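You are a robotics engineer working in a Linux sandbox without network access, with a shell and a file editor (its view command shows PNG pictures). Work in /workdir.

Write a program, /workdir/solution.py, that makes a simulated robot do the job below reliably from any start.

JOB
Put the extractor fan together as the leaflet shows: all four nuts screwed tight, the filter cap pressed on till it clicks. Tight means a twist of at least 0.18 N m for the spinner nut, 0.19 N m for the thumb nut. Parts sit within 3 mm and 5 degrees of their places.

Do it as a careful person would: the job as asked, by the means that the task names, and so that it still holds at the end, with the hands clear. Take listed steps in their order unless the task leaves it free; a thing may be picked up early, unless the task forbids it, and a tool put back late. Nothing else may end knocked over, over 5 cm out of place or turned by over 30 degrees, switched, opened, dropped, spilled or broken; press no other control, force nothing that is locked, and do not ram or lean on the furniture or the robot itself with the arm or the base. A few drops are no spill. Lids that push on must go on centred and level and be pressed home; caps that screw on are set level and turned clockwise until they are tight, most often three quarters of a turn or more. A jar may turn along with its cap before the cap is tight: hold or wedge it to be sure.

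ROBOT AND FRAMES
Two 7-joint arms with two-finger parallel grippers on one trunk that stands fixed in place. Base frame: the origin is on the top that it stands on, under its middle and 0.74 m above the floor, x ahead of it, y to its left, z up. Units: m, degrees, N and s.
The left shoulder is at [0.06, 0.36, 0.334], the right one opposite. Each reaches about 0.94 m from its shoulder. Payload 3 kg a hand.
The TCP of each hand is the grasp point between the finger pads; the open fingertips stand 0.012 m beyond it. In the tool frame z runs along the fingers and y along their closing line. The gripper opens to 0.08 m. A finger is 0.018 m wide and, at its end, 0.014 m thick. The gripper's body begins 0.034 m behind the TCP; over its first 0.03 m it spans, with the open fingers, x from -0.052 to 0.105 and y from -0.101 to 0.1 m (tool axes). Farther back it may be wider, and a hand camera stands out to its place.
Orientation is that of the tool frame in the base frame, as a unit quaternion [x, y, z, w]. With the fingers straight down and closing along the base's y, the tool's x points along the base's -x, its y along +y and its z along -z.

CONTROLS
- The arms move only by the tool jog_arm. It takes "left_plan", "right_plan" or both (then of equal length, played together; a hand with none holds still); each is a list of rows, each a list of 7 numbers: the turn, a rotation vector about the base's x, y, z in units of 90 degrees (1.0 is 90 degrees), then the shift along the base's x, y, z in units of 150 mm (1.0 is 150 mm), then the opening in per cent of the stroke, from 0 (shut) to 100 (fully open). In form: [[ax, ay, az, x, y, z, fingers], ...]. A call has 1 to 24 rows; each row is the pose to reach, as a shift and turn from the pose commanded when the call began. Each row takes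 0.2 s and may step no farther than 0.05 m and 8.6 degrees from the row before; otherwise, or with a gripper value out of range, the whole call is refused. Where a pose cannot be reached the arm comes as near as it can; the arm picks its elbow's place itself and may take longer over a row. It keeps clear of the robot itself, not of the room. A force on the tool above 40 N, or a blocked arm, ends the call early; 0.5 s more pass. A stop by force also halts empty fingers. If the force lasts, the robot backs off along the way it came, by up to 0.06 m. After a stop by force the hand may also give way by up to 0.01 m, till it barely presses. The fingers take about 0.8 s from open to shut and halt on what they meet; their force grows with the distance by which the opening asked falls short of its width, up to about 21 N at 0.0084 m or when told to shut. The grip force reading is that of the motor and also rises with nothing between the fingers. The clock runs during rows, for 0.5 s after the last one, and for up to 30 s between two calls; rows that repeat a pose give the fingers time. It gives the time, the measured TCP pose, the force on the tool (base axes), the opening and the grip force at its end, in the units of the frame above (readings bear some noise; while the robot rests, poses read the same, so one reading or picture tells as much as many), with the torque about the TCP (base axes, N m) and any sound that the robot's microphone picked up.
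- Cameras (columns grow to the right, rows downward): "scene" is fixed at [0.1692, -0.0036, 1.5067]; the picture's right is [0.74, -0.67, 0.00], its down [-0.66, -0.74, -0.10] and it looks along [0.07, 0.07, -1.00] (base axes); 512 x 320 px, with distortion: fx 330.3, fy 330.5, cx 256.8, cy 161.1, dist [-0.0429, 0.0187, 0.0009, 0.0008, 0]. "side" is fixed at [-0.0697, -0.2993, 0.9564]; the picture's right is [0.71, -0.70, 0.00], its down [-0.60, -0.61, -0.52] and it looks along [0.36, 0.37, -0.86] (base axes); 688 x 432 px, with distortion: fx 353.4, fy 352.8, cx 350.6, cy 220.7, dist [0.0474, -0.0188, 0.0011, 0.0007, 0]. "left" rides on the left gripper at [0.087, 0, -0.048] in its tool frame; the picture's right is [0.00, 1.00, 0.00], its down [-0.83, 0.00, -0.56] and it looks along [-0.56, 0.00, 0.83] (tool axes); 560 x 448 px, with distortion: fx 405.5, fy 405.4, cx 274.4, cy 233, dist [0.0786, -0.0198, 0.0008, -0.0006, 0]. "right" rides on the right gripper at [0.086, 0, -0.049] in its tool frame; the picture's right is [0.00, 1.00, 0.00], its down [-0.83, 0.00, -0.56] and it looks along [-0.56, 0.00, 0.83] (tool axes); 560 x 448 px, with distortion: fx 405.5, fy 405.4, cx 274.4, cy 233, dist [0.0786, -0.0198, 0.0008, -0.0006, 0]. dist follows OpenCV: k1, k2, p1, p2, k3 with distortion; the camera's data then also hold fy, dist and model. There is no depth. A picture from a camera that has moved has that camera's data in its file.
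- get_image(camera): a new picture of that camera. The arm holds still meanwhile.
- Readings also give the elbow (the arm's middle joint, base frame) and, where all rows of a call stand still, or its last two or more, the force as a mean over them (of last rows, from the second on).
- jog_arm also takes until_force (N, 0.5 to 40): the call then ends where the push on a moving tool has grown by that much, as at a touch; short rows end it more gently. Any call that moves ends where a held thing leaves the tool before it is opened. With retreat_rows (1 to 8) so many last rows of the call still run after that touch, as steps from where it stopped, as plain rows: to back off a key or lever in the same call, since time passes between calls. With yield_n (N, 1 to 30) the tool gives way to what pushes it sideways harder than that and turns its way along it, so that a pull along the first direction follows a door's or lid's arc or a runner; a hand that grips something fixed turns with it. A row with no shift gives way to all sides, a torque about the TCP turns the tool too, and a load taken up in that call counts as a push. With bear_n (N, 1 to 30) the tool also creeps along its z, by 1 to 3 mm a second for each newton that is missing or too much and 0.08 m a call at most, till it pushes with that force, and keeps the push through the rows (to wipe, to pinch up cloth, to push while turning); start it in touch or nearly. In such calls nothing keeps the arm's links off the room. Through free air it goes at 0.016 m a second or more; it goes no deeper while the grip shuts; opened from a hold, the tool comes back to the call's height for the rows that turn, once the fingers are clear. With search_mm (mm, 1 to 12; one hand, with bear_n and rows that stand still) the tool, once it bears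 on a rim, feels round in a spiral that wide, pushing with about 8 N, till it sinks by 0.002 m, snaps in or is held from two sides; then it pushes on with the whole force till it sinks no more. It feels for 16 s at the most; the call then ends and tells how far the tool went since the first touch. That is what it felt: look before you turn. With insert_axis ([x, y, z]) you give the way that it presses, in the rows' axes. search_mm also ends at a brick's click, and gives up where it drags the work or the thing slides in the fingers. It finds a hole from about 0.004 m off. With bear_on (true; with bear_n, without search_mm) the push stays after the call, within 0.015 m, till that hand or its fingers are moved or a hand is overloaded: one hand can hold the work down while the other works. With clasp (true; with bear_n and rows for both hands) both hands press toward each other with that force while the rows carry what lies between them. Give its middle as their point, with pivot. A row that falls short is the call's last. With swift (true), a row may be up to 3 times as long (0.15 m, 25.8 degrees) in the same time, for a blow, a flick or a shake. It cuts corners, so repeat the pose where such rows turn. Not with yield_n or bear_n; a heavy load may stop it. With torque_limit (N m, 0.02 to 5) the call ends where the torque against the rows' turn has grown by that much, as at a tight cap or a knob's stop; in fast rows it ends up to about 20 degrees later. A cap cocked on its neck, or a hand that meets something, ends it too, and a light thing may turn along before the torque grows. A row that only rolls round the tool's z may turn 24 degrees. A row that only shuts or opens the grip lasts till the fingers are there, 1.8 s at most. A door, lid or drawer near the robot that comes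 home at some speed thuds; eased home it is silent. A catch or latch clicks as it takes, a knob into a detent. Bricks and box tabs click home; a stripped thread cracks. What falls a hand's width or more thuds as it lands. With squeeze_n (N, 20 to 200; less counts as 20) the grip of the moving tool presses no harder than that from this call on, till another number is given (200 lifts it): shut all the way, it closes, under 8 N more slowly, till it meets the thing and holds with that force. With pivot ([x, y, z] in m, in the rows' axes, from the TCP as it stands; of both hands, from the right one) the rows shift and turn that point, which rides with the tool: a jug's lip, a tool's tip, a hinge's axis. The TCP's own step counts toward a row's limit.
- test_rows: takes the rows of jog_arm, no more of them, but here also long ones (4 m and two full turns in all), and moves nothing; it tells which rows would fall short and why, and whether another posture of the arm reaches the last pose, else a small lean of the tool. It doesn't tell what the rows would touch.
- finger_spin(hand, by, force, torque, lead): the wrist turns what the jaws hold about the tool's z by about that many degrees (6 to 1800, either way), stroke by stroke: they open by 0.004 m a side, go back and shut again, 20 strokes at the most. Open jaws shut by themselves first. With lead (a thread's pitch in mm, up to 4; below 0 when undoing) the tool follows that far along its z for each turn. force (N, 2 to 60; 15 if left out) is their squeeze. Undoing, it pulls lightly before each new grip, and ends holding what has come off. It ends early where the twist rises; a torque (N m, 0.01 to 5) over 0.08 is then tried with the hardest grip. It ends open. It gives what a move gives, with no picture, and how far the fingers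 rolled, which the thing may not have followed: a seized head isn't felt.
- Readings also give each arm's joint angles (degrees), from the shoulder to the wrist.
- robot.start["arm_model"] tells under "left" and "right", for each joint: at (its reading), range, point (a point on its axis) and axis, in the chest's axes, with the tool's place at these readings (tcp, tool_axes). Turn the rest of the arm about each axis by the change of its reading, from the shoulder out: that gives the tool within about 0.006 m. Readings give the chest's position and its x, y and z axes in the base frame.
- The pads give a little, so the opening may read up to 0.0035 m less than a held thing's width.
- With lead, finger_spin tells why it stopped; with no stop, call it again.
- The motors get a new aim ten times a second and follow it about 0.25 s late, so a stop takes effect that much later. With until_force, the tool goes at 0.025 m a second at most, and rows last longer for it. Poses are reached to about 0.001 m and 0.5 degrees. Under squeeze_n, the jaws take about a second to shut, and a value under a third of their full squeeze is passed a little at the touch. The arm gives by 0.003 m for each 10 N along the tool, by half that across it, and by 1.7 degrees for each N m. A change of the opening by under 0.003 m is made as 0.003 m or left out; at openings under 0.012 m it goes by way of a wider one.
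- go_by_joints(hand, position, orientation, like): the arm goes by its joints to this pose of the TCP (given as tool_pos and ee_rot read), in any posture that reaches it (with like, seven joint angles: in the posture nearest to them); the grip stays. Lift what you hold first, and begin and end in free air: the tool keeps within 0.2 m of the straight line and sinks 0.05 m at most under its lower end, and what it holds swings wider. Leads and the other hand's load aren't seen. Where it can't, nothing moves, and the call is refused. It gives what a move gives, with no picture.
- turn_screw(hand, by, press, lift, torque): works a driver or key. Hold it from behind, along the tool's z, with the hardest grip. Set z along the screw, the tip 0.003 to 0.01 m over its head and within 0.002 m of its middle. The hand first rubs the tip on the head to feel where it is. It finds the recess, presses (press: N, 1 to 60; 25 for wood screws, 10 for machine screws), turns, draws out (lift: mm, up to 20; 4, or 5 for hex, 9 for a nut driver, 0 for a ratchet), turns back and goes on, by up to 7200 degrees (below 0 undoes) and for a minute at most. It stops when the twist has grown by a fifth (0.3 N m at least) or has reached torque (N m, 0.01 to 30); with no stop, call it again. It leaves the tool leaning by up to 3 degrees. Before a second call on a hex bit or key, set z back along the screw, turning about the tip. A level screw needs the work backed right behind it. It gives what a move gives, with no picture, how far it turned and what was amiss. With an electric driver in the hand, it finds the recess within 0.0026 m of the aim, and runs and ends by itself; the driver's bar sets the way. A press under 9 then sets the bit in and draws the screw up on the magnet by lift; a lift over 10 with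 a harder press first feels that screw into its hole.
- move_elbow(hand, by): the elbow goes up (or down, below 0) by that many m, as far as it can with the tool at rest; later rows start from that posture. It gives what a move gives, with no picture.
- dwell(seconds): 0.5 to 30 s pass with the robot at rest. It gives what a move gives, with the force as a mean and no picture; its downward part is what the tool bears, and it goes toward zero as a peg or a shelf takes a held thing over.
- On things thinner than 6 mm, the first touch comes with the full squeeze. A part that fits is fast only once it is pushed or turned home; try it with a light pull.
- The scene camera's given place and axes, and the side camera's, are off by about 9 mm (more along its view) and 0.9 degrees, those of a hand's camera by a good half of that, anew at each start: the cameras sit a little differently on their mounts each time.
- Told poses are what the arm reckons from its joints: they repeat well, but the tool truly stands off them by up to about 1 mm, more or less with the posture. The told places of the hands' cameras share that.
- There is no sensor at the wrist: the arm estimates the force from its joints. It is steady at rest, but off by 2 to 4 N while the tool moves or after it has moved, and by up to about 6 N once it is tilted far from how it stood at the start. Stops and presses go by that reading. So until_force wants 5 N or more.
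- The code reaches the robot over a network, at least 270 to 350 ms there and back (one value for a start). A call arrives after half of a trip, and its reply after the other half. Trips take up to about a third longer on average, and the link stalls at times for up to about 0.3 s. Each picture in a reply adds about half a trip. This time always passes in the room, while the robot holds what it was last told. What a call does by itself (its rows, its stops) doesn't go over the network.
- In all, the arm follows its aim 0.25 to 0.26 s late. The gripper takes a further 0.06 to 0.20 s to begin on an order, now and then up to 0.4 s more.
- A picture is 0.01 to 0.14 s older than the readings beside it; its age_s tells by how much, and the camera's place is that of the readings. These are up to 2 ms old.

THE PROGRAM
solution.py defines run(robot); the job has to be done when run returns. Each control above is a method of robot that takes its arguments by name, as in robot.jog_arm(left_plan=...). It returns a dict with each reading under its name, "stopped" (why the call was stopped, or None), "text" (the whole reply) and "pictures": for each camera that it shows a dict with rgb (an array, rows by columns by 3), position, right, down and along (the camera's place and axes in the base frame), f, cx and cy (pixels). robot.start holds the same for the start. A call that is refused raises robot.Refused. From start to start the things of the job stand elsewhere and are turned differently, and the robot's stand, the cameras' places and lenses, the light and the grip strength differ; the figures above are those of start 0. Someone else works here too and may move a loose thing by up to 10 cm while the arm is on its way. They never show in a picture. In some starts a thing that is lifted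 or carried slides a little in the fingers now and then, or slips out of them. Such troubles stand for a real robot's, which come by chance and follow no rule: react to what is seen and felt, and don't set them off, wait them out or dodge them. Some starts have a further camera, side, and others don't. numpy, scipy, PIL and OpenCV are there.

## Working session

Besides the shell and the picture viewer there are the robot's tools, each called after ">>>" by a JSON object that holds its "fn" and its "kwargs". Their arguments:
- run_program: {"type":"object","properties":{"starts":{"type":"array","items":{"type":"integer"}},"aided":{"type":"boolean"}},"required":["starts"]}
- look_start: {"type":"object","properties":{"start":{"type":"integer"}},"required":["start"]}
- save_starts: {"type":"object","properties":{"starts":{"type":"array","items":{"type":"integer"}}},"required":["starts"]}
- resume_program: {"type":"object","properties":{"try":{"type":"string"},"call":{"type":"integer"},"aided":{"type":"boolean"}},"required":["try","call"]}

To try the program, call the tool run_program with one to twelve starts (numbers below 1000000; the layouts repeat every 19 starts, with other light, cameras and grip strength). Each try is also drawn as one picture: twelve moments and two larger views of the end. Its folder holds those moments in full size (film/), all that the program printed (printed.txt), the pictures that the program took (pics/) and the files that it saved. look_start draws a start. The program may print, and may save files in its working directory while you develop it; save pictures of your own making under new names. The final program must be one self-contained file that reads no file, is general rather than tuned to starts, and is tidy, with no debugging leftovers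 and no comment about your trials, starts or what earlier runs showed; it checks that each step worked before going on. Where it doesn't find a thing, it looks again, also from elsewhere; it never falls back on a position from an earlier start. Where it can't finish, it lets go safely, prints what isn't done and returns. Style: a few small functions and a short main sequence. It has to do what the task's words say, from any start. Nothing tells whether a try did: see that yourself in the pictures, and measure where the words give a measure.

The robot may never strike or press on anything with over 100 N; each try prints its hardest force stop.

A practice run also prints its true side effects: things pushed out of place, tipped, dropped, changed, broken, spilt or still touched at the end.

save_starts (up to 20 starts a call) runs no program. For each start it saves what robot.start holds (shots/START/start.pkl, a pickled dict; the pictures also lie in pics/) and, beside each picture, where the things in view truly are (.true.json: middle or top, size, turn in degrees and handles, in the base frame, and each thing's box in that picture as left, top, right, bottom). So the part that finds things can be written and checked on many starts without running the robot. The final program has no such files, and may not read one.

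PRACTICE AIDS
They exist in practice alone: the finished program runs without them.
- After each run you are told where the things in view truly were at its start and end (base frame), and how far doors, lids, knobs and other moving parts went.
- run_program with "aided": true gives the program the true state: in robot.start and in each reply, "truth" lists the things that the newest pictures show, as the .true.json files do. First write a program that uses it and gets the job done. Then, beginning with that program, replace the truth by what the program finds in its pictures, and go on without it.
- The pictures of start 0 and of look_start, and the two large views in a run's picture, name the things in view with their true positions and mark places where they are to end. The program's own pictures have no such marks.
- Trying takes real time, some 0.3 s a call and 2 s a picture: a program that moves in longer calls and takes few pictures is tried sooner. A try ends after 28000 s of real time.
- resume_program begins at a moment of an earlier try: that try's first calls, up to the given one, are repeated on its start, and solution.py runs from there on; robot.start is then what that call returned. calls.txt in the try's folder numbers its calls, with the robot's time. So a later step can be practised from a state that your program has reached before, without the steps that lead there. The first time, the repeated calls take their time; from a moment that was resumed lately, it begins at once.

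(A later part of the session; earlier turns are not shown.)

```bash
cd /workdir; python3 -c "
import json,glob,pickle
for s in range(19):
    try: t=json.load(open(f'shots/{s}/pics/000_scene.true.json'))
    except: continue
    st=pickle.load(open(f'shots/{s}/start.pkl','rb'))
    print('---',s, list(st['pictures']), st['left_tool_pos'], st['right_tool_pos'], st['chest position'], st['pictures']['scene']['position'], st['arm_model']['left']['point'][0], st['arm_model']['right']['point'][0])
    for x in t['things']: print('  ',x['name'].ljust(14),x['centre'],x['size'],x['yaw'],x['tilt'],'box' in x)
"
```

```text
--- 0 ['scene', 'right', 'left', 'side'] [0.525, 0.449, 0.314] [0.642, -0.0759, 0.2977] [0.0002, -0.0, 0.3343] [ 0.1692 -0.0036  1.5067] [0.06, 0.36, 0.0] [0.06, -0.36, 0.0]
   fan housing    [0.276, 0.308, 0.042] [0.196, 0.196, 0.083] -93.0 0 True
   impeller       [0.172, 0.104, 0.013] [0.138, 0.142, 0.026] -100.0 0 True
   rubber sleeve  [0.422, 0.13, 0.01] [0.018, 0.018, 0.02] -8.0 0 False
   rubber sleeve  [0.463, 0.149, 0.01] [0.018, 0.018, 0.02] -143.0 0 False
   rubber sleeve  [0.422, 0.716, 0.01] [0.018, 0.018, 0.02] -76.0 0 False
   fan grille     [0.184, 0.523, 0.015] [0.173, 0.178, 0.03] 4.0 0 True
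   grease filter  [0.131, -0.15, 0.009] [0.138, 0.138, 0.017] 94.0 0 True
   spinner nut    [0.467, 0.342, 0.01] [0.028, 0.028, 0.02] -79.0 0 True
   thumb nut      [0.433, 0.25, 0.008] [0.026, 0.026, 0.016] -68.0 0 True
   thumb nut      [0.391, -0.239, 0.008] [0.026, 0.026, 0.016] 111.0 0 True
   thumb nut      [0.437, 0.0, 0.008] [0.026, 0.026, 0.016] -39.0 0 True
   filter cap     [0.362, 0.525, 0.009] [0.05, 0.05, 0.017] 105.0 0 True
   leaflet        [0.62, 0.237, 0.133] [0.42, 0.193, 0.265] -88.0 0 True
   leaflet        [0.624, -0.445, 0.133] [0.42, 0.193, 0.265] -90.0 0 True
--- 2 ['scene', 'right', 'left', 'side'] [0.4816, 0.4684, 0.2697] [0.5844, -0.1154, 0.3363] [0.0002, 0.0001, 0.3341] [ 0.5226 -0.6072  0.6697] [0.06, 0.36, 0.0] [0.06, -0.36, 0.0]
   fan housing    [0.27, 0.273, 0.042] [0.196, 0.196, 0.083] -179.0 0 True
   impeller       [0.135, 0.026, 0.013] [0.138, 0.142, 0.026] 179.0 0 True
   rubber sleeve  [0.355, 0.579, 0.01] [0.018, 0.018, 0.02] 139.0 0 True
   rubber sleeve  [0.497, 0.381, 0.01] [0.018, 0.018, 0.02] -120.0 0 True
   rubber sleeve  [0.449, 0.368, 0.01] [0.018, 0.018, 0.02] 90.0 0 True
   fan grille     [0.121, 0.539, 0.015] [0.173, 0.178, 0.03] -60.0 0 True
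   grease filter  [0.292, -0.198, 0.009] [0.138, 0.138, 0.017] 145.0 0 True
   spinner nut    [0.429, 0.192, 0.01] [0.028, 0.028, 0.02] 179.0 0 True
   thumb nut      [0.322, 0.133, 0.008] [0.026, 0.026, 0.016] 111.0 0 True
   thumb nut      [0.538, -0.179, 0.008] [0.026, 0.026, 0.016] -3.0 0 True
   thumb nut      [0.407, 0.143, 0.008] [0.026, 0.026, 0.016] -174.0 0 True
   filter cap     [0.319, 0.432, 0.009] [0.05, 0.05, 0.017] -7.0 0 True
   leaflet        [0.627, 0.24, 0.133] [0.42, 0.193, 0.265] -89.0 0 True
   leaflet        [0.624, -0.445, 0.133] [0.42, 0.193, 0.265] -90.0 0 True
--- 3 ['scene', 'right', 'left', 'side'] [0.527, 0.2627, 0.3175] [0.6747, -0.1384, 0.3164] [-0.0001, -0.0, 0.3341] [ 0.446  -0.5707  0.7756] [0.06, 0.36, 0.0] [0.06, -0.36, 0.0]
   fan housing    [0.267, 0.223, 0.042] [0.196, 0.196, 0.083] -7.0 0 True
   impeller       [0.172, -0.131, 0.013] [0.138, 0.142, 0.026] 67.0 0 True
   rubber sleeve  [0.446, 0.345, 0.01] [0.018, 0.018, 0.02] 144.0 0 True
   rubber sleeve  [0.441, 0.149, 0.01] [0.018, 0.018, 0.02] 81.0 0 True
   rubber sleeve  [0.426, 0.408, 0.01] [0.018, 0.018, 0.02] 92.0 0 True
   fan grille     [0.271, 0.485, 0.015] [0.173, 0.178, 0.03] 41.0 0 True
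   grease filter  [0.491, -0.239, 0.009] [0.138, 0.138, 0.017] 90.0 0 True
   spinner nut    [0.444, 0.206, 0.01] [0.028, 0.028, 0.02] 126.0 0 True
   thumb nut      [0.15, 0.043, 0.008] [0.026, 0.026, 0.016] 61.0 0 True
   thumb nut      [0.353, -0.169, 0.008] [0.026, 0.026, 0.016] -96.0 0 True
   thumb nut      [0.303, 0.029, 0.008] [0.026, 0.026, 0.016] 180.0 0 True
   filter cap     [0.501, 0.469, 0.009] [0.05, 0.05, 0.017] 89.0 0 True
   leaflet        [0.614, 0.069, 0.133] [0.42, 0.193, 0.265] -94.0 0 True
--- 4 ['scene', 'right', 'left', 'side'] [0.4081, 0.5242, 0.3636] [0.5231, 0.0871, 0.2715] [-0.0001, 0.0, 0.334] [ 0.021  -0.3477  0.9954] [0.06, 0.36, 0.0] [0.06, -0.36, 0.0]
   fan housing    [0.305, 0.242, 0.042] [0.196, 0.196, 0.083] -165.0 0 True
   impeller       [0.19, 0.01, 0.013] [0.138, 0.142, 0.026] 170.0 0 True
   rubber sleeve  [0.402, 0.497, 0.01] [0.018, 0.018, 0.02] 110.0 0 False
   rubber sleeve  [0.257, 0.442, 0.01] [0.018, 0.018, 0.02] -88.0 0 False
   rubber sleeve  [0.433, 0.394, 0.01] [0.018, 0.018, 0.02] 95.0 0 False
   fan grille     [0.238, 0.662, 0.015] [0.173, 0.178, 0.03] -24.0 0 True
   grease filter  [0.18, -0.195, 0.009] [0.138, 0.138, 0.017] 138.0 0 True
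   spinner nut    [0.382, -0.196, 0.01] [0.028, 0.028, 0.02] 89.0 0 False
   thumb nut      [0.307, -0.06, 0.008] [0.026, 0.026, 0.016] -88.0 0 True
   thumb nut      [0.373, -0.015, 0.008] [0.026, 0.026, 0.016] 42.0 0 True
   thumb nut      [0.314, -0.113, 0.008] [0.026, 0.026, 0.016] 106.0 0 True
   filter cap     [0.52, 0.614, 0.009] [0.05, 0.05, 0.017] -139.0 0 True
   leaflet        [0.6, 0.122, 0.133] [0.42, 0.193, 0.265] -85.0 0 True
--- 5 ['scene', 'right', 'left', 'side'] [0.4154, 0.4621, 0.2772] [0.5914, 0.0763, 0.3513] [0.0001, -0.0001, 0.3338] [-0.1781 -0.1681  0.8972] [0.06, 0.36, 0.0] [0.06, -0.36, 0.0]
   fan housing    [0.312, 0.417, 0.042] [0.196, 0.196, 0.083] -87.0 0 True
   impeller       [0.173, 0.185, 0.013] [0.138, 0.142, 0.026] 93.0 0 True
   rubber sleeve  [0.284, 0.174, 0.01] [0.018, 0.018, 0.02] -16.0 0 True
   rubber sleeve  [0.525, 0.677, 0.01] [0.018, 0.018, 0.02] -117.0 0 True
   rubber sleeve  [0.444, 0.358, 0.01] [0.018, 0.018, 0.02] 45.0 0 True
   fan grille     [0.307, 0.656, 0.015] [0.173, 0.178, 0.03] 151.0 0 True
   grease filter  [0.179, -0.042, 0.009] [0.138, 0.138, 0.017] 72.0 0 True
   spinner nut    [0.496, -0.075, 0.01] [0.028, 0.028, 0.02] 82.0 0 True
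   thumb nut      [0.36, 0.09, 0.008] [0.026, 0.026, 0.016] 12.0 0 True
   thumb nut      [0.463, -0.017, 0.008] [0.026, 0.026, 0.016] 63.0 0 True
   thumb nut      [0.429, -0.142, 0.008] [0.026, 0.026, 0.016] 54.0 0 True
   filter cap     [0.522, 0.588, 0.009] [0.05, 0.05, 0.017] -115.0 0 True
   leaflet        [0.598, 0.282, 0.133] [0.42, 0.193, 0.265] -88.0 0 True
--- 6 ['scene', 'right', 'left', 'side'] [0.4692, 0.4806, 0.3464] [0.6506, -0.0073, 0.3247] [0.0, 0.0001, 0.3339] [-0.1261 -0.3753  0.9052] [0.06, 0.36, 0.0] [0.06, -0.36, 0.0]
   fan housing    [0.299, 0.337, 0.042] [0.196, 0.196, 0.083] 177.0 0 True
   impeller       [0.162, 0.114, 0.013] [0.138, 0.142, 0.026] 94.0 0 True
   rubber sleeve  [0.44, 0.232, 0.01] [0.018, 0.018, 0.02] -136.0 0 True
   rubber sleeve  [0.415, 0.149, 0.01] [0.018, 0.018, 0.02] -68.0 0 True
   rubber sleeve  [0.468, 0.323, 0.01] [0.018, 0.018, 0.02] 113.0 0 True
   fan grille     [0.321, 0.566, 0.015] [0.173, 0.178, 0.03] 92.0 0 True
   grease filter  [0.35, -0.241, 0.009] [0.138, 0.138, 0.017] -115.0 0 True
   spinner nut    [0.456, -0.051, 0.01] [0.028, 0.028, 0.02] -63.0 0 True
   thumb nut      [0.373, 0.066, 0.008] [0.026, 0.026, 0.016] -94.0 0 True
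   thumb nut      [0.211, -0.026, 0.008] [0.026, 0.026, 0.016] 166.0 0 True
   thumb nut      [0.292, 0.123, 0.008] [0.026, 0.026, 0.016] 102.0 0 True
   filter cap     [0.587, 0.556, 0.009] [0.05, 0.05, 0.017] -110.0 0 True
   leaflet        [0.611, 0.159, 0.133] [0.42, 0.193, 0.265] -93.0 0 True
--- 7 ['scene', 'right', 'left', 'side'] [0.4659, 0.2232, 0.294] [0.4895, -0.1983, 0.2554] [0.0001, 0.0, 0.3339] [ 0.1797 -0.6706  0.77  ] [0.06, 0.36, 0.0] [0.06, -0.36, 0.0]
   fan housing    [0.203, 0.17, 0.042] [0.196, 0.196, 0.083] -88.0 0 True
   impeller       [0.179, -0.091, 0.013] [0.138, 0.142, 0.026] -41.0 0 True
   rubber sleeve  [0.43, 0.224, 0.01] [0.018, 0.018, 0.02] 98.0 0 True
   rubber sleeve  [0.467, 0.283, 0.01] [0.018, 0.018, 0.02] -150.0 0 True
   rubber sleeve  [0.428, 0.4, 0.01] [0.018, 0.018, 0.02] -90.0 0 True
   fan grille     [0.242, 0.465, 0.015] [0.173, 0.178, 0.03] -159.0 0 True
   grease filter  [0.272, -0.319, 0.009] [0.138, 0.138, 0.017] -174.0 0 True
   spinner nut    [0.421, 0.169, 0.01] [0.028, 0.028, 0.02] -141.0 0 True
   thumb nut      [0.362, -0.181, 0.008] [0.026, 0.026, 0.016] 112.0 0 True
   thumb nut      [0.458, -0.173, 0.008] [0.026, 0.026, 0.016] 128.0 0 True
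   thumb nut      [0.484, -0.31, 0.008] [0.026, 0.026, 0.016] -160.0 0 True
   filter cap     [0.526, 0.444, 0.009] [0.05, 0.05, 0.017] -94.0 0 True
   leaflet        [0.605, 0.031, 0.133] [0.42, 0.193, 0.265] -94.0 0 True
   pot brush      [0.335, -0.455, 0.041] [0.043, 0.043, 0.081] -180.0 0 True
   pump spring    [0.25, -0.42, 0.013] [0.012, 0.012, 0.026] -180.0 0 True
   leaflet        [0.624, -0.545, 0.133] [0.42, 0.193, 0.265] -90.0 0 True
--- 8 ['scene', 'right', 'left', 'side'] [0.4484, 0.4998, 0.3176] [0.569, 0.0391, 0.3011] [0.0, -0.0001, 0.3342] [0.5382 0.1993 1.1083] [0.06, 0.36, 0.0] [0.06, -0.36, 0.0]
   fan housing    [0.361, 0.308, 0.042] [0.196, 0.196, 0.083] -94.0 0 True
   impeller       [0.147, 0.095, 0.013] [0.138, 0.142, 0.026] -174.0 0 True
   rubber sleeve  [0.461, 0.621, 0.01] [0.018, 0.018, 0.02] -90.0 0 False
   rubber sleeve  [0.505, 0.644, 0.01] [0.018, 0.018, 0.02] 45.0 0 True
   rubber sleeve  [0.421, 0.451, 0.01] [0.018, 0.018, 0.02] -17.0 0 True
   fan grille     [0.11, 0.639, 0.015] [0.173, 0.178, 0.03] 151.0 0 True
   grease filter  [0.188, -0.116, 0.009] [0.138, 0.138, 0.017] 99.0 0 True
   spinner nut    [0.181, 0.28, 0.01] [0.028, 0.028, 0.02] 48.0 0 True
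   thumb nut      [0.342, 0.02, 0.008] [0.026, 0.026, 0.016] 91.0 0 True
   thumb nut      [0.345, 0.144, 0.008] [0.026, 0.026, 0.016] -113.0 0 True
   thumb nut      [0.467, 0.045, 0.008] [0.026, 0.026, 0.016] -109.0 0 True
   filter cap     [0.384, 0.637, 0.009] [0.05, 0.05, 0.017] -97.0 0 False
   leaflet        [0.614, 0.246, 0.133] [0.42, 0.193, 0.265] -90.0 0 True
   leaflet        [0.624, -0.345, 0.133] [0.42, 0.193, 0.265] -90.0 0 True
--- 9 ['scene', 'right', 'left', 'side'] [0.4288, 0.5467, 0.3521] [0.5278, 0.0451, 0.349] [0.0, -0.0001, 0.334] [-0.118  -0.2378  0.9613] [0.06, 0.36, 0.0] [0.06, -0.36, 0.0]
   fan housing    [0.288, 0.33, 0.042] [0.196, 0.196, 0.083] 3.0 0 True
   impeller       [0.175, 0.108, 0.013] [0.138, 0.142, 0.026] 10.0 0 True
   rubber sleeve  [0.396, 0.121, 0.01] [0.018, 0.018, 0.02] 127.0 0 True
   rubber sleeve  [0.437, 0.286, 0.01] [0.018, 0.018, 0.02] 77.0 0 True
   rubber sleeve  [0.437, 0.186, 0.01] [0.018, 0.018, 0.02] -138.0 0 True
   fan grille     [0.303, 0.648, 0.015] [0.173, 0.178, 0.03] -169.0 0 True
   grease filter  [0.327, -0.189, 0.009] [0.138, 0.138, 0.017] 159.0 0 True
   spinner nut    [0.463, 0.112, 0.01] [0.028, 0.028, 0.02] -59.0 0 True
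   thumb nut      [0.434, -0.007, 0.008] [0.026, 0.026, 0.016] 74.0 0 True
   thumb nut      [0.307, 0.123, 0.008] [0.026, 0.026, 0.016] 13.0 0 True
   thumb nut      [0.305, 0.04, 0.008] [0.026, 0.026, 0.016] 28.0 0 True
   filter cap     [0.472, 0.581, 0.009] [0.05, 0.05, 0.017] -97.0 0 True
   leaflet        [0.614, 0.243, 0.133] [0.42, 0.193, 0.265] -93.0 0 True
--- 10 ['scene', 'right', 'left', 'side'] [0.3929, 0.5375, 0.2689] [0.5576, 0.0458, 0.3205] [-0.0001, 0.0, 0.3339] [-0.0104  0.2811  1.2601] [0.06, 0.36, 0.0] [0.06, -0.36, 0.0]
   fan housing    [0.261, 0.313, 0.042] [0.196, 0.196, 0.083] -74.0 0 True
   impeller       [0.218, 0.041, 0.013] [0.138, 0.142, 0.026] 79.0 0 True
   rubber sleeve  [0.389, 0.12, 0.01] [0.018, 0.018, 0.02] 162.0 0 True
   rubber sleeve  [0.244, 0.15, 0.01] [0.018, 0.018, 0.02] -68.0 0 True
   rubber sleeve  [0.408, 0.321, 0.01] [0.018, 0.018, 0.02] -177.0 0 True
   fan grille     [0.5, 0.636, 0.015] [0.173, 0.178, 0.03] -122.0 0 True
   grease filter  [0.098, -0.159, 0.009] [0.138, 0.138, 0.017] -75.0 0 True
   spinner nut    [0.487, -0.004, 0.01] [0.028, 0.028, 0.02] -21.0 0 True
   thumb nut      [0.451, 0.196, 0.008] [0.026, 0.026, 0.016] 28.0 0 True
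   thumb nut      [0.368, 0.021, 0.008] [0.026, 0.026, 0.016] 158.0 0 True
   thumb nut      [0.275, -0.253, 0.008] [0.026, 0.026, 0.016] 175.0 0 True
   filter cap     [0.466, 0.336, 0.009] [0.05, 0.05, 0.017] -82.0 0 True
   leaflet        [0.619, 0.182, 0.133] [0.42, 0.193, 0.265] -89.0 0 True
--- 11 ['scene', 'right', 'left', 'side'] [0.3445, 0.4714, 0.2846] [0.4848, 0.0242, 0.2916] [-0.0, -0.0002, 0.334] [ 0.0152 -0.2153  0.9652] [0.06, 0.36, 0.0] [0.06, -0.36, 0.0]
   fan housing    [0.321, 0.29, 0.042] [0.196, 0.196, 0.083] 98.0 0 True
   impeller       [0.245, 0.084, 0.013] [0.138, 0.142, 0.026] 176.0 0 True
   rubber sleeve  [0.361, 0.706, 0.01] [0.018, 0.018, 0.02] 79.0 0 True
   rubber sleeve  [0.426, 0.584, 0.01] [0.018, 0.018, 0.02] -19.0 0 True
   rubber sleeve  [0.394, 0.751, 0.01] [0.018, 0.018, 0.02] -92.0 0 True
   fan grille     [0.265, 0.555, 0.015] [0.173, 0.178, 0.03] 105.0 0 True
   grease filter  [0.344, -0.133, 0.009] [0.138, 0.138, 0.017] -93.0 0 True
   spinner nut    [0.101, 0.079, 0.01] [0.028, 0.028, 0.02] 27.0 0 True
   thumb nut      [0.498, -0.004, 0.008] [0.026, 0.026, 0.016] -93.0 0 True
   thumb nut      [0.463, 0.097, 0.008] [0.026, 0.026, 0.016] 134.0 0 True
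   thumb nut      [0.586, -0.003, 0.008] [0.026, 0.026, 0.016] 31.0 0 False
   filter cap     [0.542, 0.689, 0.009] [0.05, 0.05, 0.017] -127.0 0 True
   leaflet        [0.618, 0.351, 0.133] [0.42, 0.193, 0.265] -88.0 0 True
   pot brush      [0.335, -0.255, 0.041] [0.043, 0.043, 0.081] 180.0 0 False
   pump spring    [0.25, -0.22, 0.013] [0.012, 0.012, 0.026] 180.0 0 False
   leaflet        [0.624, -0.345, 0.133] [0.42, 0.193, 0.265] -90.0 0 True
--- 12 ['scene', 'right', 'left', 'side'] [0.298, 0.4291, 0.3534] [0.6362, 0.0246, 0.2603] [0.0002, -0.0001, 0.3341] [-0.1582 -0.2738  0.8494] [0.06, 0.36, 0.0] [0.06, -0.36, 0.0]
   fan housing    [0.293, 0.339, 0.042] [0.196, 0.196, 0.083] -93.0 0 True
   impeller       [0.123, 0.117, 0.013] [0.138, 0.142, 0.026] -176.0 0 True
   rubber sleeve  [0.473, 0.319, 0.01] [0.018, 0.018, 0.02] -54.0 0 True
   rubber sleeve  [0.299, 0.186, 0.01] [0.018, 0.018, 0.02] -3.0 0 True
   rubber sleeve  [0.447, 0.513, 0.01] [0.018, 0.018, 0.02] 104.0 0 True
   fan grille     [0.226, 0.615, 0.015] [0.173, 0.178, 0.03] 53.0 0 True
   grease filter  [0.181, -0.096, 0.009] [0.138, 0.138, 0.017] 20.0 0 True
   spinner nut    [0.46, -0.106, 0.01] [0.028, 0.028, 0.02] -14.0 0 True
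   thumb nut      [0.421, 0.175, 0.008] [0.026, 0.026, 0.016] 164.0 0 True
   thumb nut      [0.286, 0.076, 0.008] [0.026, 0.026, 0.016] 169.0 0 True
   thumb nut      [0.472, 0.021, 0.008] [0.026, 0.026, 0.016] 172.0 0 True
   filter cap     [0.456, 0.635, 0.009] [0.05, 0.05, 0.017] -116.0 0 True
   leaflet        [0.618, 0.169, 0.133] [0.42, 0.193, 0.265] -90.0 0 True
--- 13 ['scene', 'right', 'left', 'side'] [0.5369, 0.4066, 0.2586] [0.5835, -0.0167, 0.2585] [-0.0001, -0.0001, 0.334] [0.0481 0.0034 1.1474] [0.06, 0.36, 0.0] [0.06, -0.36, 0.0]
   fan housing    [0.262, 0.315, 0.042] [0.196, 0.196, 0.083] -20.0 0 True
   impeller       [0.173, 0.05, 0.013] [0.138, 0.142, 0.026] 131.0 0 True
   rubber sleeve  [0.409, 0.537, 0.01] [0.018, 0.018, 0.02] -71.0 0 True
   rubber sleeve  [0.496, 0.195, 0.01] [0.018, 0.018, 0.02] -25.0 0 True
   rubber sleeve  [0.37, 0.648, 0.01] [0.018, 0.018, 0.02] 178.0 0 True
   fan grille     [0.148, 0.595, 0.015] [0.173, 0.178, 0.03] 46.0 0 True
   grease filter  [0.149, -0.226, 0.009] [0.138, 0.138, 0.017] -91.0 0 True
   spinner nut    [0.467, -0.132, 0.01] [0.028, 0.028, 0.02] 127.0 0 True
   thumb nut      [0.433, 0.209, 0.008] [0.026, 0.026, 0.016] -84.0 0 True
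   thumb nut      [0.458, -0.039, 0.008] [0.026, 0.026, 0.016] 20.0 0 True
   thumb nut      [0.449, 0.131, 0.008] [0.026, 0.026, 0.016] 78.0 0 True
   filter cap     [0.459, 0.317, 0.009] [0.05, 0.05, 0.017] -67.0 0 True
   leaflet        [0.626, 0.188, 0.133] [0.42, 0.193, 0.265] -91.0 0 True
--- 14 ['scene', 'right', 'left', 'side'] [0.5756, 0.3463, 0.2671] [0.6366, -0.2039, 0.3249] [-0.0001, -0.0001, 0.334] [ 0.4503 -0.5898  0.7792] [0.06, 0.36, 0.0] [0.06, -0.36, 0.0]
   fan housing    [0.258, 0.191, 0.042] [0.196, 0.196, 0.083] 95.0 0 True
   impeller       [0.205, -0.031, 0.013] [0.138, 0.142, 0.026] -14.0 0 True
   rubber sleeve  [0.472, 0.258, 0.01] [0.018, 0.018, 0.02] 68.0 0 True
   rubber sleeve  [0.477, 0.333, 0.01] [0.018, 0.018, 0.02] 156.0 0 True
   rubber sleeve  [0.479, 0.654, 0.01] [0.018, 0.018, 0.02] -81.0 0 True
   fan grille     [0.263, 0.483, 0.015] [0.173, 0.178, 0.03] 107.0 0 True
   grease filter  [0.344, -0.23, 0.009] [0.138, 0.138, 0.017] 178.0 0 True
   spinner nut    [0.405, 0.111, 0.01] [0.028, 0.028, 0.02] -106.0 0 True
   thumb nut      [0.379, 0.034, 0.008] [0.026, 0.026, 0.016] -103.0 0 True
   thumb nut      [0.228, -0.235, 0.008] [0.026, 0.026, 0.016] -8.0 0 True
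   thumb nut      [0.367, -0.099, 0.008] [0.026, 0.026, 0.016] -71.0 0 True
   filter cap     [0.456, 0.57, 0.009] [0.05, 0.05, 0.017] -58.0 0 True
   leaflet        [0.624, 0.247, 0.133] [0.42, 0.193, 0.265] -89.0 0 True
   leaflet        [0.624, -0.445, 0.133] [0.42, 0.193, 0.265] -90.0 0 True
   pot brush      [0.335, -0.355, 0.041] [0.043, 0.043, 0.081] -180.0 0 True
--- 15 ['scene', 'right', 'left', 'side'] [0.4312, 0.4805, 0.3406] [0.694, -0.3598, 0.2399] [-0.0001, -0.0, 0.3343] [ 0.6746 -0.0503  1.2033] [0.06, 0.36, 0.0] [0.06, -0.36, 0.0]
   fan housing    [0.261, 0.353, 0.042] [0.196, 0.196, 0.083] 90.0 0 True
   impeller       [0.253, 0.154, 0.013] [0.138, 0.142, 0.026] 79.0 0 True
   rubber sleeve  [0.392, 0.248, 0.01] [0.018, 0.018, 0.02] -161.0 0 True
   rubber sleeve  [0.298, 0.535, 0.01] [0.018, 0.018, 0.02] 146.0 0 True
   rubber sleeve  [0.395, 0.635, 0.01] [0.018, 0.018, 0.02] 27.0 0 True
   fan grille     [0.163, 0.627, 0.015] [0.173, 0.178, 0.03] 11.0 0 True
   grease filter  [0.24, -0.065, 0.009] [0.138, 0.138, 0.017] -178.0 0 True
   spinner nut    [0.444, 0.145, 0.01] [0.028, 0.028, 0.02] -145.0 0 True
   thumb nut      [0.379, 0.028, 0.008] [0.026, 0.026, 0.016] 122.0 0 True
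   thumb nut      [0.456, 0.037, 0.008] [0.026, 0.026, 0.016] 111.0 0 True
   thumb nut      [0.371, 0.088, 0.008] [0.026, 0.026, 0.016] 115.0 0 True
   filter cap     [0.514, 0.707, 0.009] [0.05, 0.05, 0.017] -127.0 0 True
   leaflet        [0.624, -0.345, 0.133] [0.42, 0.193, 0.265] -90.0 0 True
   leaflet        [0.595, 0.279, 0.133] [0.42, 0.193, 0.265] -90.0 0 True
   amber soap bottle [0.36, -0.45, 0.052] [0.052, 0.052, 0.104] -94.0 0 False
   pump collar    [0.355, -0.365, 0.015] [0.033, 0.033, 0.03] 180.0 0 True
--- 16 ['scene', 'right', 'left', 'side'] [0.4356, 0.501, 0.327] [0.5985, 0.0182, 0.3002] [0.0, -0.0, 0.3338] [0.     0.097  1.0994] [0.06, 0.36, 0.0] [0.06, -0.36, 0.0]
   fan housing    [0.265, 0.311, 0.042] [0.196, 0.196, 0.083] -75.0 0 True
   impeller       [0.175, 0.061, 0.013] [0.138, 0.142, 0.026] 93.0 0 True
   rubber sleeve  [0.434, 0.361, 0.01] [0.018, 0.018, 0.02] -66.0 0 True
   rubber sleeve  [0.426, 0.415, 0.01] [0.018, 0.018, 0.02] 172.0 0 True
   rubber sleeve  [0.37, 0.626, 0.01] [0.018, 0.018, 0.02] -5.0 0 True
   fan grille     [0.209, 0.579, 0.015] [0.173, 0.178, 0.03] 174.0 0 True
   grease filter  [0.238, -0.181, 0.009] [0.138, 0.138, 0.017] 159.0 0 True
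   spinner nut    [0.445, 0.199, 0.01] [0.028, 0.028, 0.02] -177.0 0 True
   thumb nut      [0.364, 0.086, 0.008] [0.026, 0.026, 0.016] -141.0 0 True
   thumb nut      [0.433, -0.225, 0.008] [0.026, 0.026, 0.016] -177.0 0 True
   thumb nut      [0.378, -0.068, 0.008] [0.026, 0.026, 0.016] -32.0 0 True
   filter cap     [0.451, 0.482, 0.009] [0.05, 0.05, 0.017] -76.0 0 True
   leaflet        [0.61, 0.24, 0.133] [0.42, 0.193, 0.265] -89.0 0 True
--- 17 ['scene', 'right', 'left', 'side'] [0.4125, 0.53, 0.2732] [0.5506, 0.1006, 0.334] [0.0001, -0.0001, 0.3339] [-0.1137 -0.2615  0.8699] [0.06, 0.36, 0.0] [0.06, -0.36, 0.0]
   fan housing    [0.266, 0.453, 0.042] [0.196, 0.196, 0.083] -68.0 0 True
   impeller       [0.337, 0.187, 0.013] [0.138, 0.142, 0.026] 24.0 0 True
   rubber sleeve  [0.586, 0.616, 0.01] [0.018, 0.018, 0.02] -84.0 0 True
   rubber sleeve  [0.43, 0.365, 0.01] [0.018, 0.018, 0.02] 127.0 0 True
   rubber sleeve  [0.425, 0.431, 0.01] [0.018, 0.018, 0.02] -66.0 0 True
   fan grille     [0.349, 0.728, 0.015] [0.173, 0.178, 0.03] -168.0 0 True
   grease filter  [0.203, -0.043, 0.009] [0.138, 0.138, 0.017] -140.0 0 True
   spinner nut    [0.468, 0.069, 0.01] [0.028, 0.028, 0.02] -138.0 0 True
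   thumb nut      [0.206, 0.226, 0.008] [0.026, 0.026, 0.016] -171.0 0 True
   thumb nut      [0.378, -0.138, 0.008] [0.026, 0.026, 0.016] -126.0 0 True
   thumb nut      [0.481, 0.0, 0.008] [0.026, 0.026, 0.016] 178.0 0 True
   filter cap     [0.52, 0.596, 0.009] [0.05, 0.05, 0.017] 15.0 0 True
   leaflet        [0.62, 0.296, 0.133] [0.42, 0.193, 0.265] -93.0 0 True
--- 18 ['scene', 'right', 'left', 'side'] [0.4086, 0.5138, 0.3627] [0.6942, -0.3602, 0.2405] [-0.0, 0.0002, 0.3341] [-0.2336 -0.2557  1.0737] [0.06, 0.36, 0.0] [0.06, -0.36, 0.0]
   fan housing    [0.261, 0.331, 0.042] [0.196, 0.196, 0.083] 20.0 0 True
   impeller       [0.224, 0.0, 0.013] [0.138, 0.142, 0.026] 173.0 0 True
   rubber sleeve  [0.222, 0.147, 0.01] [0.018, 0.018, 0.02] 53.0 0 True
   rubber sleeve  [0.558, 0.523, 0.01] [0.018, 0.018, 0.02] 61.0 0 True
   rubber sleeve  [0.428, 0.624, 0.01] [0.018, 0.018, 0.02] 169.0 0 True
   fan grille     [0.206, 0.627, 0.015] [0.173, 0.178, 0.03] 52.0 0 False
   grease filter  [0.281, -0.206, 0.009] [0.138, 0.138, 0.017] 110.0 0 True
   spinner nut    [0.428, -0.174, 0.01] [0.028, 0.028, 0.02] -120.0 0 True
   thumb nut      [0.273, 0.118, 0.008] [0.026, 0.026, 0.016] -9.0 0 True
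   thumb nut      [0.132, 0.135, 0.008] [0.026, 0.026, 0.016] -171.0 0 True
   thumb nut      [0.338, -0.01, 0.008] [0.026, 0.026, 0.016] 63.0 0 True
   filter cap     [0.451, 0.445, 0.009] [0.05, 0.05, 0.017] -86.0 0 True
   leaflet        [0.625, -0.445, 0.133] [0.42, 0.193, 0.265] -90.0 0 True
   pot brush      [0.335, -0.355, 0.041] [0.043, 0.043, 0.081] -180.0 0 False
   amber soap bottle [0.36, -0.55, 0.052] [0.052, 0.052, 0.104] -94.0 0 True
```

```bash
cd /workdir; mkdir -p tmp; python3 -c "
import cv2,numpy as np,glob
ims=[]
for s in range(19):
    im=cv2.imread(f'shots/{s}/pics/000_scene.png')
    if im is None: continue
    cv2.putText(im,str(s),(5,20),0,0.7,(0,255,255),2); ims.append(im)
print([i.shape for i in ims])
ims=[cv2.resize(i,(512,320)) for i in ims]
for k in range(2):
    rows=[np.hstack(ims[k*9+i*3:k*9+i*3+3]) for i in range(3)]
    cv2.imwrite(f'tmp/scene{k}.png',np.vstack(rows))
"
```

```text
[(320, 512, 3), (320, 512, 3), (320, 512, 3), (320, 512, 3), (320, 512, 3), (320, 512, 3), (320, 512, 3), (320, 512, 3), (320, 512, 3), (320, 512, 3), (320, 512, 3), (320, 512, 3), (320, 512, 3), (320, 512, 3), (320, 512, 3), (320, 512, 3), (320, 512, 3), (320, 512, 3)][ WARN:0@0.016] global loadsave.cpp:275 findDecoder imread_('shots/1/pics/000_scene.png'): can't open/read file: check file path/integrity
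```

View /workdir/tmp/scene0.png

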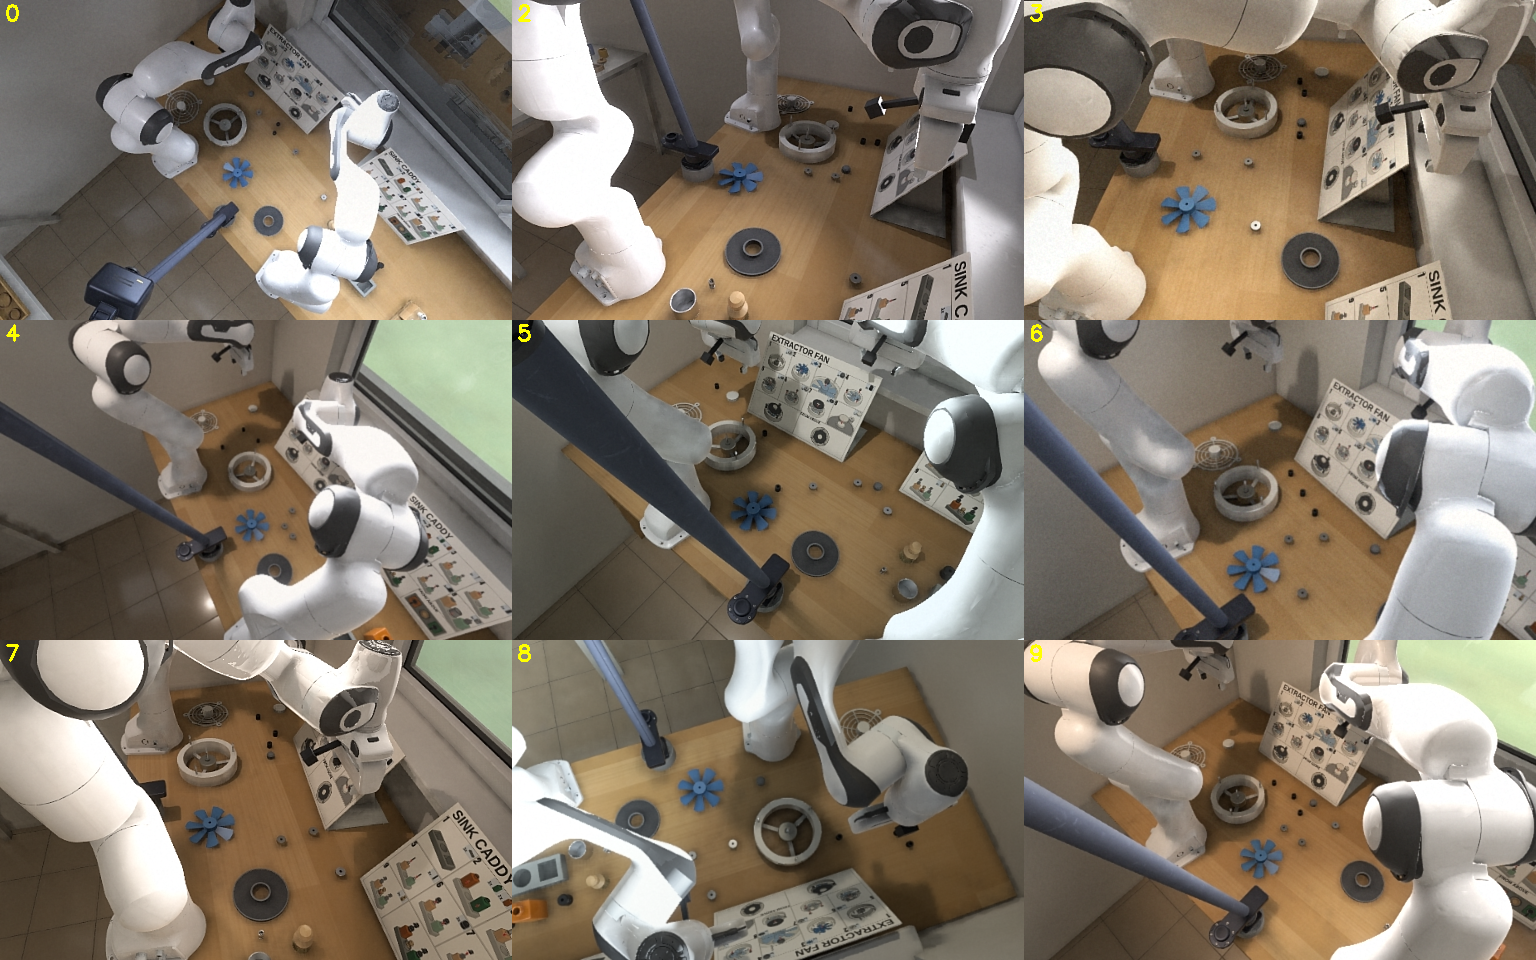

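View /workdir/tmp/scene1.png

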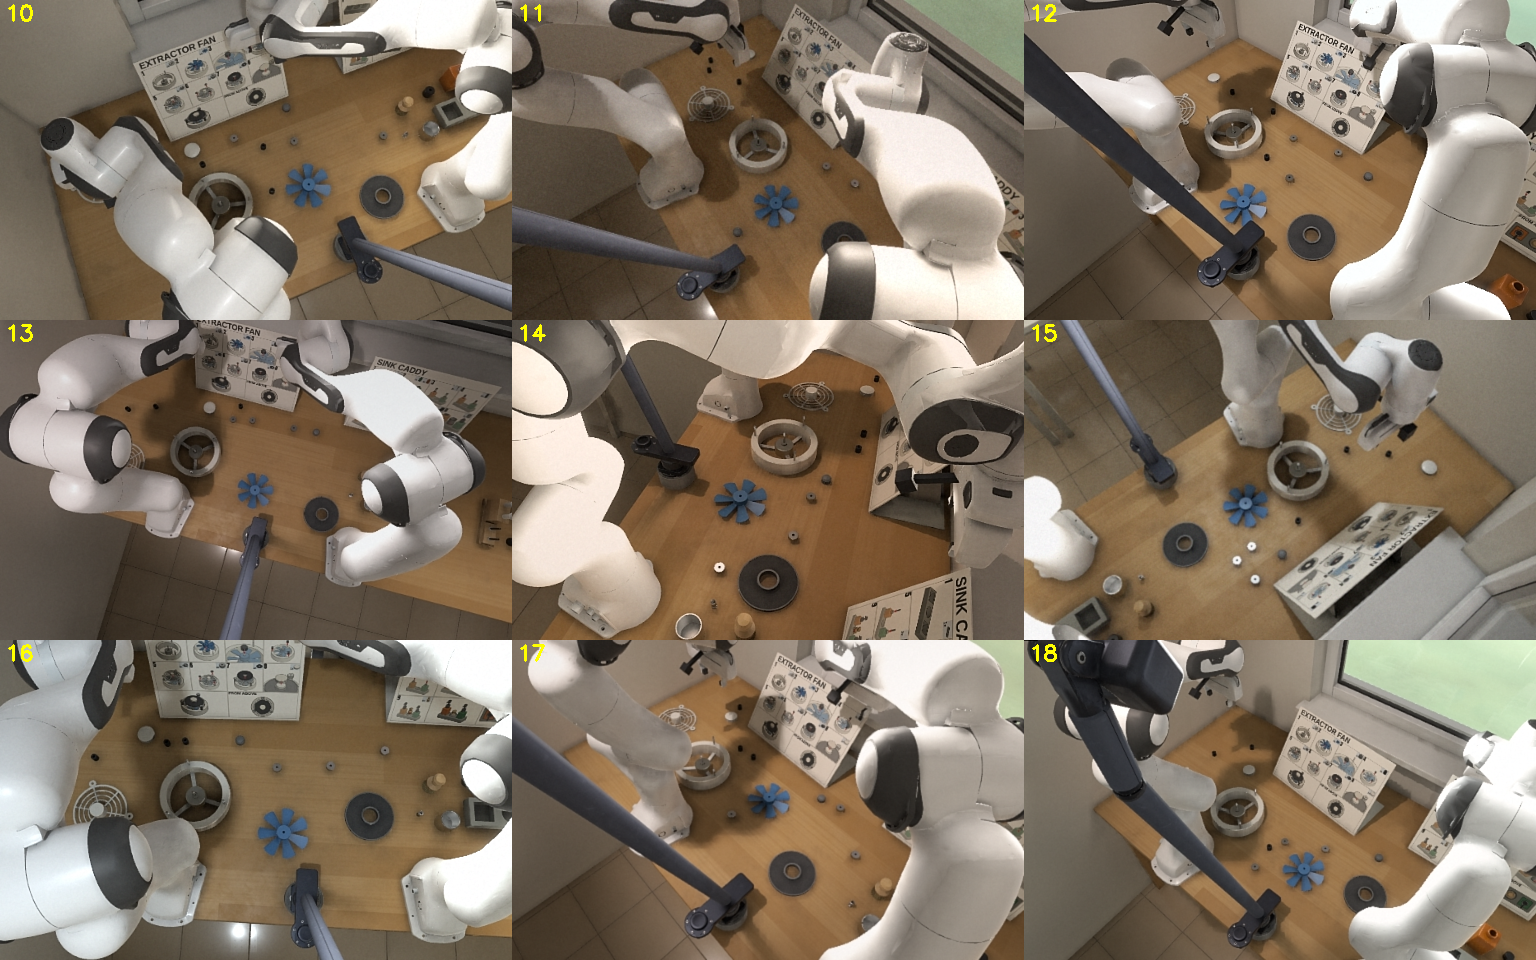

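```bash
cd /workdir; cat > solution.py <<'EOF'
import numpy as np, pickle
from scipy.spatial.transform import Rotation as R
DOWN = R.from_quat([0,1,0,0])
class Arm:
    def __init__(s, robot, side):
        s.r=robot; s.side=side; s.read(robot.start); s.open=100
    def read(s, rep):
        s.rep=rep; s.p=np.array(rep[s.side+'_tool_pos']); s.q=R.from_quat(rep[s.side+'_ee_rot'])
    def go(s,p,q,**kw):
        while True:
            d=np.array(p)-s.p; rv=(q*s.q.inv()).as_rotvec()
            n=max(1,int(np.ceil(max(np.linalg.norm(d)/0.045,np.degrees(np.linalg.norm(rv))/8))))
            m=min(n,24)
            rows=[[*(rv*(i/n)/(np.pi/2)),*(d*(i/n)/0.15),s.open] for i in range(1,m+1)]
            s.read(s.r.jog_arm(**{s.side+'_plan':[list(map(float,r)) for r in rows]},**kw))
            print(s.side,'go',np.round(p,3),s.p,s.rep['stopped'],s.rep[s.side+'_joint angles'])
            if n<=24 or s.rep['stopped']: return
def run(robot):
    L=Arm(robot,'left'); Rr=Arm(robot,'right')
    Rr.go([0.55,-0.2,0.4],DOWN)
    print(Rr.rep['text']); print(Rr.rep.keys()); print(Rr.rep['pictures'].keys())
    q=R.from_euler('y',-20,degrees=True)*DOWN
    for y in (0.237,):
        L.go([0.45,y,0.30],q); r=robot.get_image(camera='left')
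    print(r['text'], r.keys())
    for y in (0.37,0.28,0.19,0.1):
        L.go([0.555,y,0.225],q); robot.get_image(camera='left')
    for y in (0.13,0.33):
        L.go([0.50,y,0.15],q); robot.get_image(camera='left')
    L.go([0.40,0.3,0.25],DOWN)
    for (x,y,z) in [(0.276,0.308,0.2),(0.276,0.308,0.13)]:
        L.go([x+0.0,y,z],DOWN); robot.get_image(camera='left')
EOF
```

```text
(no output)
```

>>> {"fn": "run_program", "kwargs": {"starts": [0], "aided": true}}

```text
start 0: the program ran to its end; ended at 25 s after 20 calls; force stops 0; side effects: none; picture: runs/002_start0/film.png
truly, at the start (base frame, m): fan housing middle [0.276, 0.308, 0.042], turned -93.0 degrees; impeller middle [0.172, 0.104, 0.013], turned -100.0 degrees; rubber sleeve middle [0.422, 0.13, 0.01], turned -8.0 degrees; rubber sleeve middle [0.463, 0.149, 0.01], turned -143.0 degrees; rubber sleeve middle [0.422, 0.716, 0.01], turned -76.0 degrees; fan grille middle [0.184, 0.523, 0.015], turned 4.0 degrees; grease filter middle [0.131, -0.15, 0.009], turned 94.0 degrees; spinner nut middle [0.467, 0.342, 0.01], turned -79.0 degrees; thumb nut middle [0.433, 0.25, 0.008], turned -68.0 degrees; thumb nut middle [0.391, -0.239, 0.008], turned 111.0 degrees; thumb nut middle [0.437, 0.0, 0.008], turned -39.0 degrees; filter cap middle [0.362, 0.525, 0.009], turned 105.0 degrees; leaflet middle [0.62, 0.237, 0.133], turned -88.0 degrees; leaflet middle [0.624, -0.445, 0.133], turned -90.0 degrees
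truly, at the end (base frame, m): fan housing middle [0.276, 0.308, 0.042], turned -93.0 degrees; impeller middle [0.172, 0.104, 0.013], turned -100.0 degrees; rubber sleeve middle [0.422, 0.13, 0.01], turned -8.0 degrees; rubber sleeve middle [0.463, 0.149, 0.01], turned -143.0 degrees; rubber sleeve middle [0.422, 0.716, 0.01], turned -76.0 degrees; fan grille middle [0.184, 0.523, 0.015], turned 4.0 degrees; grease filter middle [0.131, -0.15, 0.009], turned 94.0 degrees; spinner nut middle [0.467, 0.342, 0.01], turned -79.0 degrees; thumb nut middle [0.433, 0.25, 0.008], turned -68.0 degrees; thumb nut middle [0.391, -0.239, 0.008], turned 111.0 degrees; thumb nut middle [0.437, 0.0, 0.008], turned -39.0 degrees; filter cap middle [0.362, 0.525, 0.009], turned 105.0 degrees; leaflet middle [0.62, 0.237, 0.133], turned -88.0 degrees; leaflet middle [0.624, -0.445, 0.133], turned -90.0 degrees
right go [ 0.55 -0.2   0.4 ] [ 0.5493 -0.2007  0.4004] None [16.7, -8.2, 1.2, 117.9, 0.3, 70.2, 17.8]
t: 1.7
left_tool_pos: [0.525, 0.449, 0.314]
left_ee_rot: [0.0, 1.0, 0.0, 0.0]
left_ft_force: [-0.2, -0.4, -0.6]
left_moment: [0.03, -0.07, -0.06]
left_opening: 0.08
left_finger_force: 0.1
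left_joint angles: [-11.0, -11.5, 0.1, 134.4, 0.1, 57.1, -10.9]
left_elbow: [0.078, 0.3632, 0.66]
right_tool_pos: [0.5493, -0.2007, 0.4004]
right_ee_rot: [-0.001, 1.0, 0.001, 0.002]
right_ft_force: [-0.1, 0.3, -0.2]
right_moment: [-0.1, -0.09, 0.0]
right_opening: 0.08
right_finger_force: 0.1
right_joint angles: [16.7, -8.2, 1.2, 117.9, 0.3, 70.2, 17.8]
right_elbow: [0.0951, -0.3482, 0.659]
right joints allow a turn about the tool's z of: [100.0, -230.0]
chest position: [0.0002, -0.0, 0.3343]
chest axes: [[1.0, 0.0, 0.0], [0.0, 1.0, 0.0], [0.0, 0.0, 1.0]]
dict_keys(['stopped', 'text', 't', 'left_tool_pos', 'left_ee_rot', 'left_ft_force', 'left_moment', 'left_opening', 'left_finger_force', 'left_joint angles', 'left_elbow', 'right_tool_pos', 'right_ee_rot', 'right_ft_force', 'right_moment', 'right_opening', 'right_finger_force', 'right_joint angles', 'right_elbow', "right joints allow a turn about the tool's z of", 'chest position', 'chest axes', 'truth', 'pictures'])
dict_keys([])
left go [0.45  0.237 0.3  ] [0.4493 0.2365 0.3001] None [1.2, -32.3, 19.5, 160.2, 6.9, 31.8, 14.6]
taken dict_keys(['stopped', 'text', 'taken', 'truth', 'pictures'])
left go [0.555 0.37  0.225] [0.5556 0.3704 0.2242] None [-7.8, -5.1, 6.9, 149.9, 3.1, 15.4, -3.7]
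left go [0.555 0.28  0.225] [0.5545 0.2802 0.2257] None [-6.1, -4.6, 15.1, 148.9, -7.7, 15.6, 16.5]
left go [0.555 0.19  0.225] [0.5552 0.1891 0.2249] None [-3.0, -0.7, 21.6, 143.5, -18.2, 19.0, 34.7]
left go [0.555 0.1   0.225] [0.5552 0.0999 0.2246] None [2.6, 5.4, 25.0, 135.1, -27.7, 24.7, 50.9]
left go [0.5  0.13 0.15] [0.4994 0.1308 0.151 ] None [4.8, 7.3, 18.5, 145.7, -49.5, 12.9, 69.9]
left go [0.5  0.33 0.15] [0.5011 0.3293 0.1503] None [-11.4, 0.5, 10.4, 159.3, -26.1, 0.2, 25.0]
left go [0.4  0.3  0.25] [0.3997 0.2997 0.2496] None [-1.6, -30.3, 12.4, 161.1, 8.6, 48.9, 3.5]
left go [0.276 0.308 0.2  ] [0.3005 0.3067 0.2096] None [-40.6, -87.8, 65.7, 173.8, 65.8, 90.3, -35.1]
left go [0.276 0.308 0.13 ] [0.3004 0.3067 0.2096] None [-40.6, -87.8, 65.7, 173.8, 65.8, 90.3, -35.1]
```

```bash
cd /workdir; ls -R runs/002_start0 | head -60; cat runs/002_start0/calls.txt; cat runs/002_start0/pics/*left.json | head -3
```

```text
runs/002_start0:
calls.txt
film
film.png
pics
printed.txt
solution.py

runs/002_start0/film:
00_0s.png
01_0s.png
02_6s.png
03_6s.png
04_12s.png
05_12s.png
06_17s.png
07_17s.png
08_22s.png
09_22s.png
10_25s.png
11_25s.png

runs/002_start0/pics:
000_left.json
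000_left.png
000_right.json
000_right.png
000_scene.json
000_scene.png
000_side.json
000_side.png
003_left.json
003_left.png
006_left.json
006_left.png
008_left.json
008_left.png
010_left.json
010_left.png
013_left.json
013_left.png
015_left.json
015_left.png
017_left.json
017_left.png
022_left.json
022_left.png
024_left.json
024_left.png
1 1.7 s jog_arm
2 3.7 s jog_arm
3 4.0 s get_image
4 6.2 s jog_arm
5 6.5 s get_image
6 8.1 s jog_arm
7 8.4 s get_image
8 10.1 s jog_arm
9 10.4 s get_image
10 11.8 s jog_arm
11 12.2 s get_image
12 13.8 s jog_arm
13 14.1 s get_image
14 16.8 s jog_arm
15 17.2 s get_image
16 19.9 s jog_arm
17 22.3 s jog_arm
18 22.7 s get_image
19 23.9 s jog_arm
20 24.2 s get_image
{"position": [0.4377, 0.4489, 0.3622], "right": [0.0006, 1.0, 0.0005], "down": [0.8268, -0.0008, 0.5625], "along": [0.5625, 0.0, -0.8268], "f": 405.5, "cx": 274.4, "cy": 233.0, "fy": 405.4, "dist": [0.0786, -0.0198, 0.0008, -0.0006, 0], "model": "radial", "age_s": 0.031}{"position": [0.3511, 0.2368, 0.3158], "right": [-0.0016, 1.0, -0.0016], "down": [0.5861, 0.0022, 0.8102], "along": [0.8102, 0.0003, -0.5862], "f": 405.5, "cx": 274.4, "cy": 233.0, "fy": 405.4, "dist": [0.0786, -0.0198, 0.0008, -0.0006, 0], "model": "radial", "age_s": 0.031}{"position": [0.4572, 0.3704, 0.2404], "right": [0.0021, 1.0, 0.0031], "down": [0.5865, -0.0038, 0.8099], "along": [0.8099, 0.0001, -0.5865], "f": 405.5, "cx": 274.4, "cy": 233.0, "fy": 405.4, "dist": [0.0786, -0.0198, 0.0008, -0.0006, 0], "model": "radial", "age_s": 0.037}{"position": [0.456, 0.2803, 0.2408], "right": [-0.0001, 1.0, -0.0], "down": [0.5809, 0.0001, 0.8139], "along": [0.8139, 0.0001, -0.5809], "f": 405.5, "cx": 274.4, "cy": 233.0, "fy": 405.4, "dist": [0.0786, -0.0198, 0.0008, -0.0006, 0], "model": "radial", "age_s": 0.035}{"position":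 [0.4567, 0.1897, 0.2405], "right": [0.005, 1.0, -0.0017], "down": [0.5862, -0.0015, 0.8102], "along": [0.8101, -0.005, -0.5862], "f": 405.5, "cx": 274.4, "cy": 233.0, "fy": 405.4, "dist": [0.0786, -0.0198, 0.0008, -0.0006, 0], "model": "radial", "age_s": 0.037}{"position": [0.457, 0.101, 0.2405], "right": [0.0044, 1.0, -0.0013], "down": [0.5865, -0.0014, 0.81], "along": [0.81, -0.0043, -0.5865], "f": 405.5, "cx": 274.4, "cy": 233.0, "fy": 405.4, "dist": [0.0786, -0.0198, 0.0008, -0.0006, 0], "model": "radial", "age_s": 0.026}{"position": [0.4014, 0.1313, 0.1667], "right": [0.0029, 1.0, -0.0017], "down": [0.5839, -0.0003, 0.8119], "along": [0.8119, -0.0033, -0.5839], "f": 405.5, "cx": 274.4, "cy": 233.0, "fy": 405.4, "dist": [0.0786, -0.0198, 0.0008, -0.0006, 0], "model": "radial", "age_s": 0.028}{"position": [0.4025, 0.3293, 0.1658], "right": [-0.0004, 1.0, 0.0073], "down": [0.5834, -0.0057, 0.8122], "along": [0.8122, 0.0045, -0.5834], "f": 405.5, "cx": 274.4, "cy": 233.0, "fy": 405.4, "dist": [0.0786, -0.0198, 0.0008, -0.0006, 0], "model": "radial", "age_s": 0.018}{"position": [0.2134, 0.3072, 0.2575], "right": [0.0014, 1.0, -0.0013], "down": [0.8255, -0.0005, 0.5643], "along": [0.5643, -0.0018, -0.8255], "f": 405.5, "cx": 274.4, "cy": 233.0, "fy": 405.4, "dist": [0.0786, -0.0198, 0.0008, -0.0006, 0], "model": "radial", "age_s": 0.044}{"position": [0.2134, 0.3072, 0.2575], "right": [0.0015, 1.0, -0.0011], "down": [0.8255, -0.0007, 0.5643], "along": [0.5643, -0.0017, -0.8255], "f": 405.5, "cx": 274.4, "cy": 233.0, "fy": 405.4, "dist": [0.0786, -0.0198, 0.0008, -0.0006, 0], "model": "radial", "age_s": 0.044}
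```

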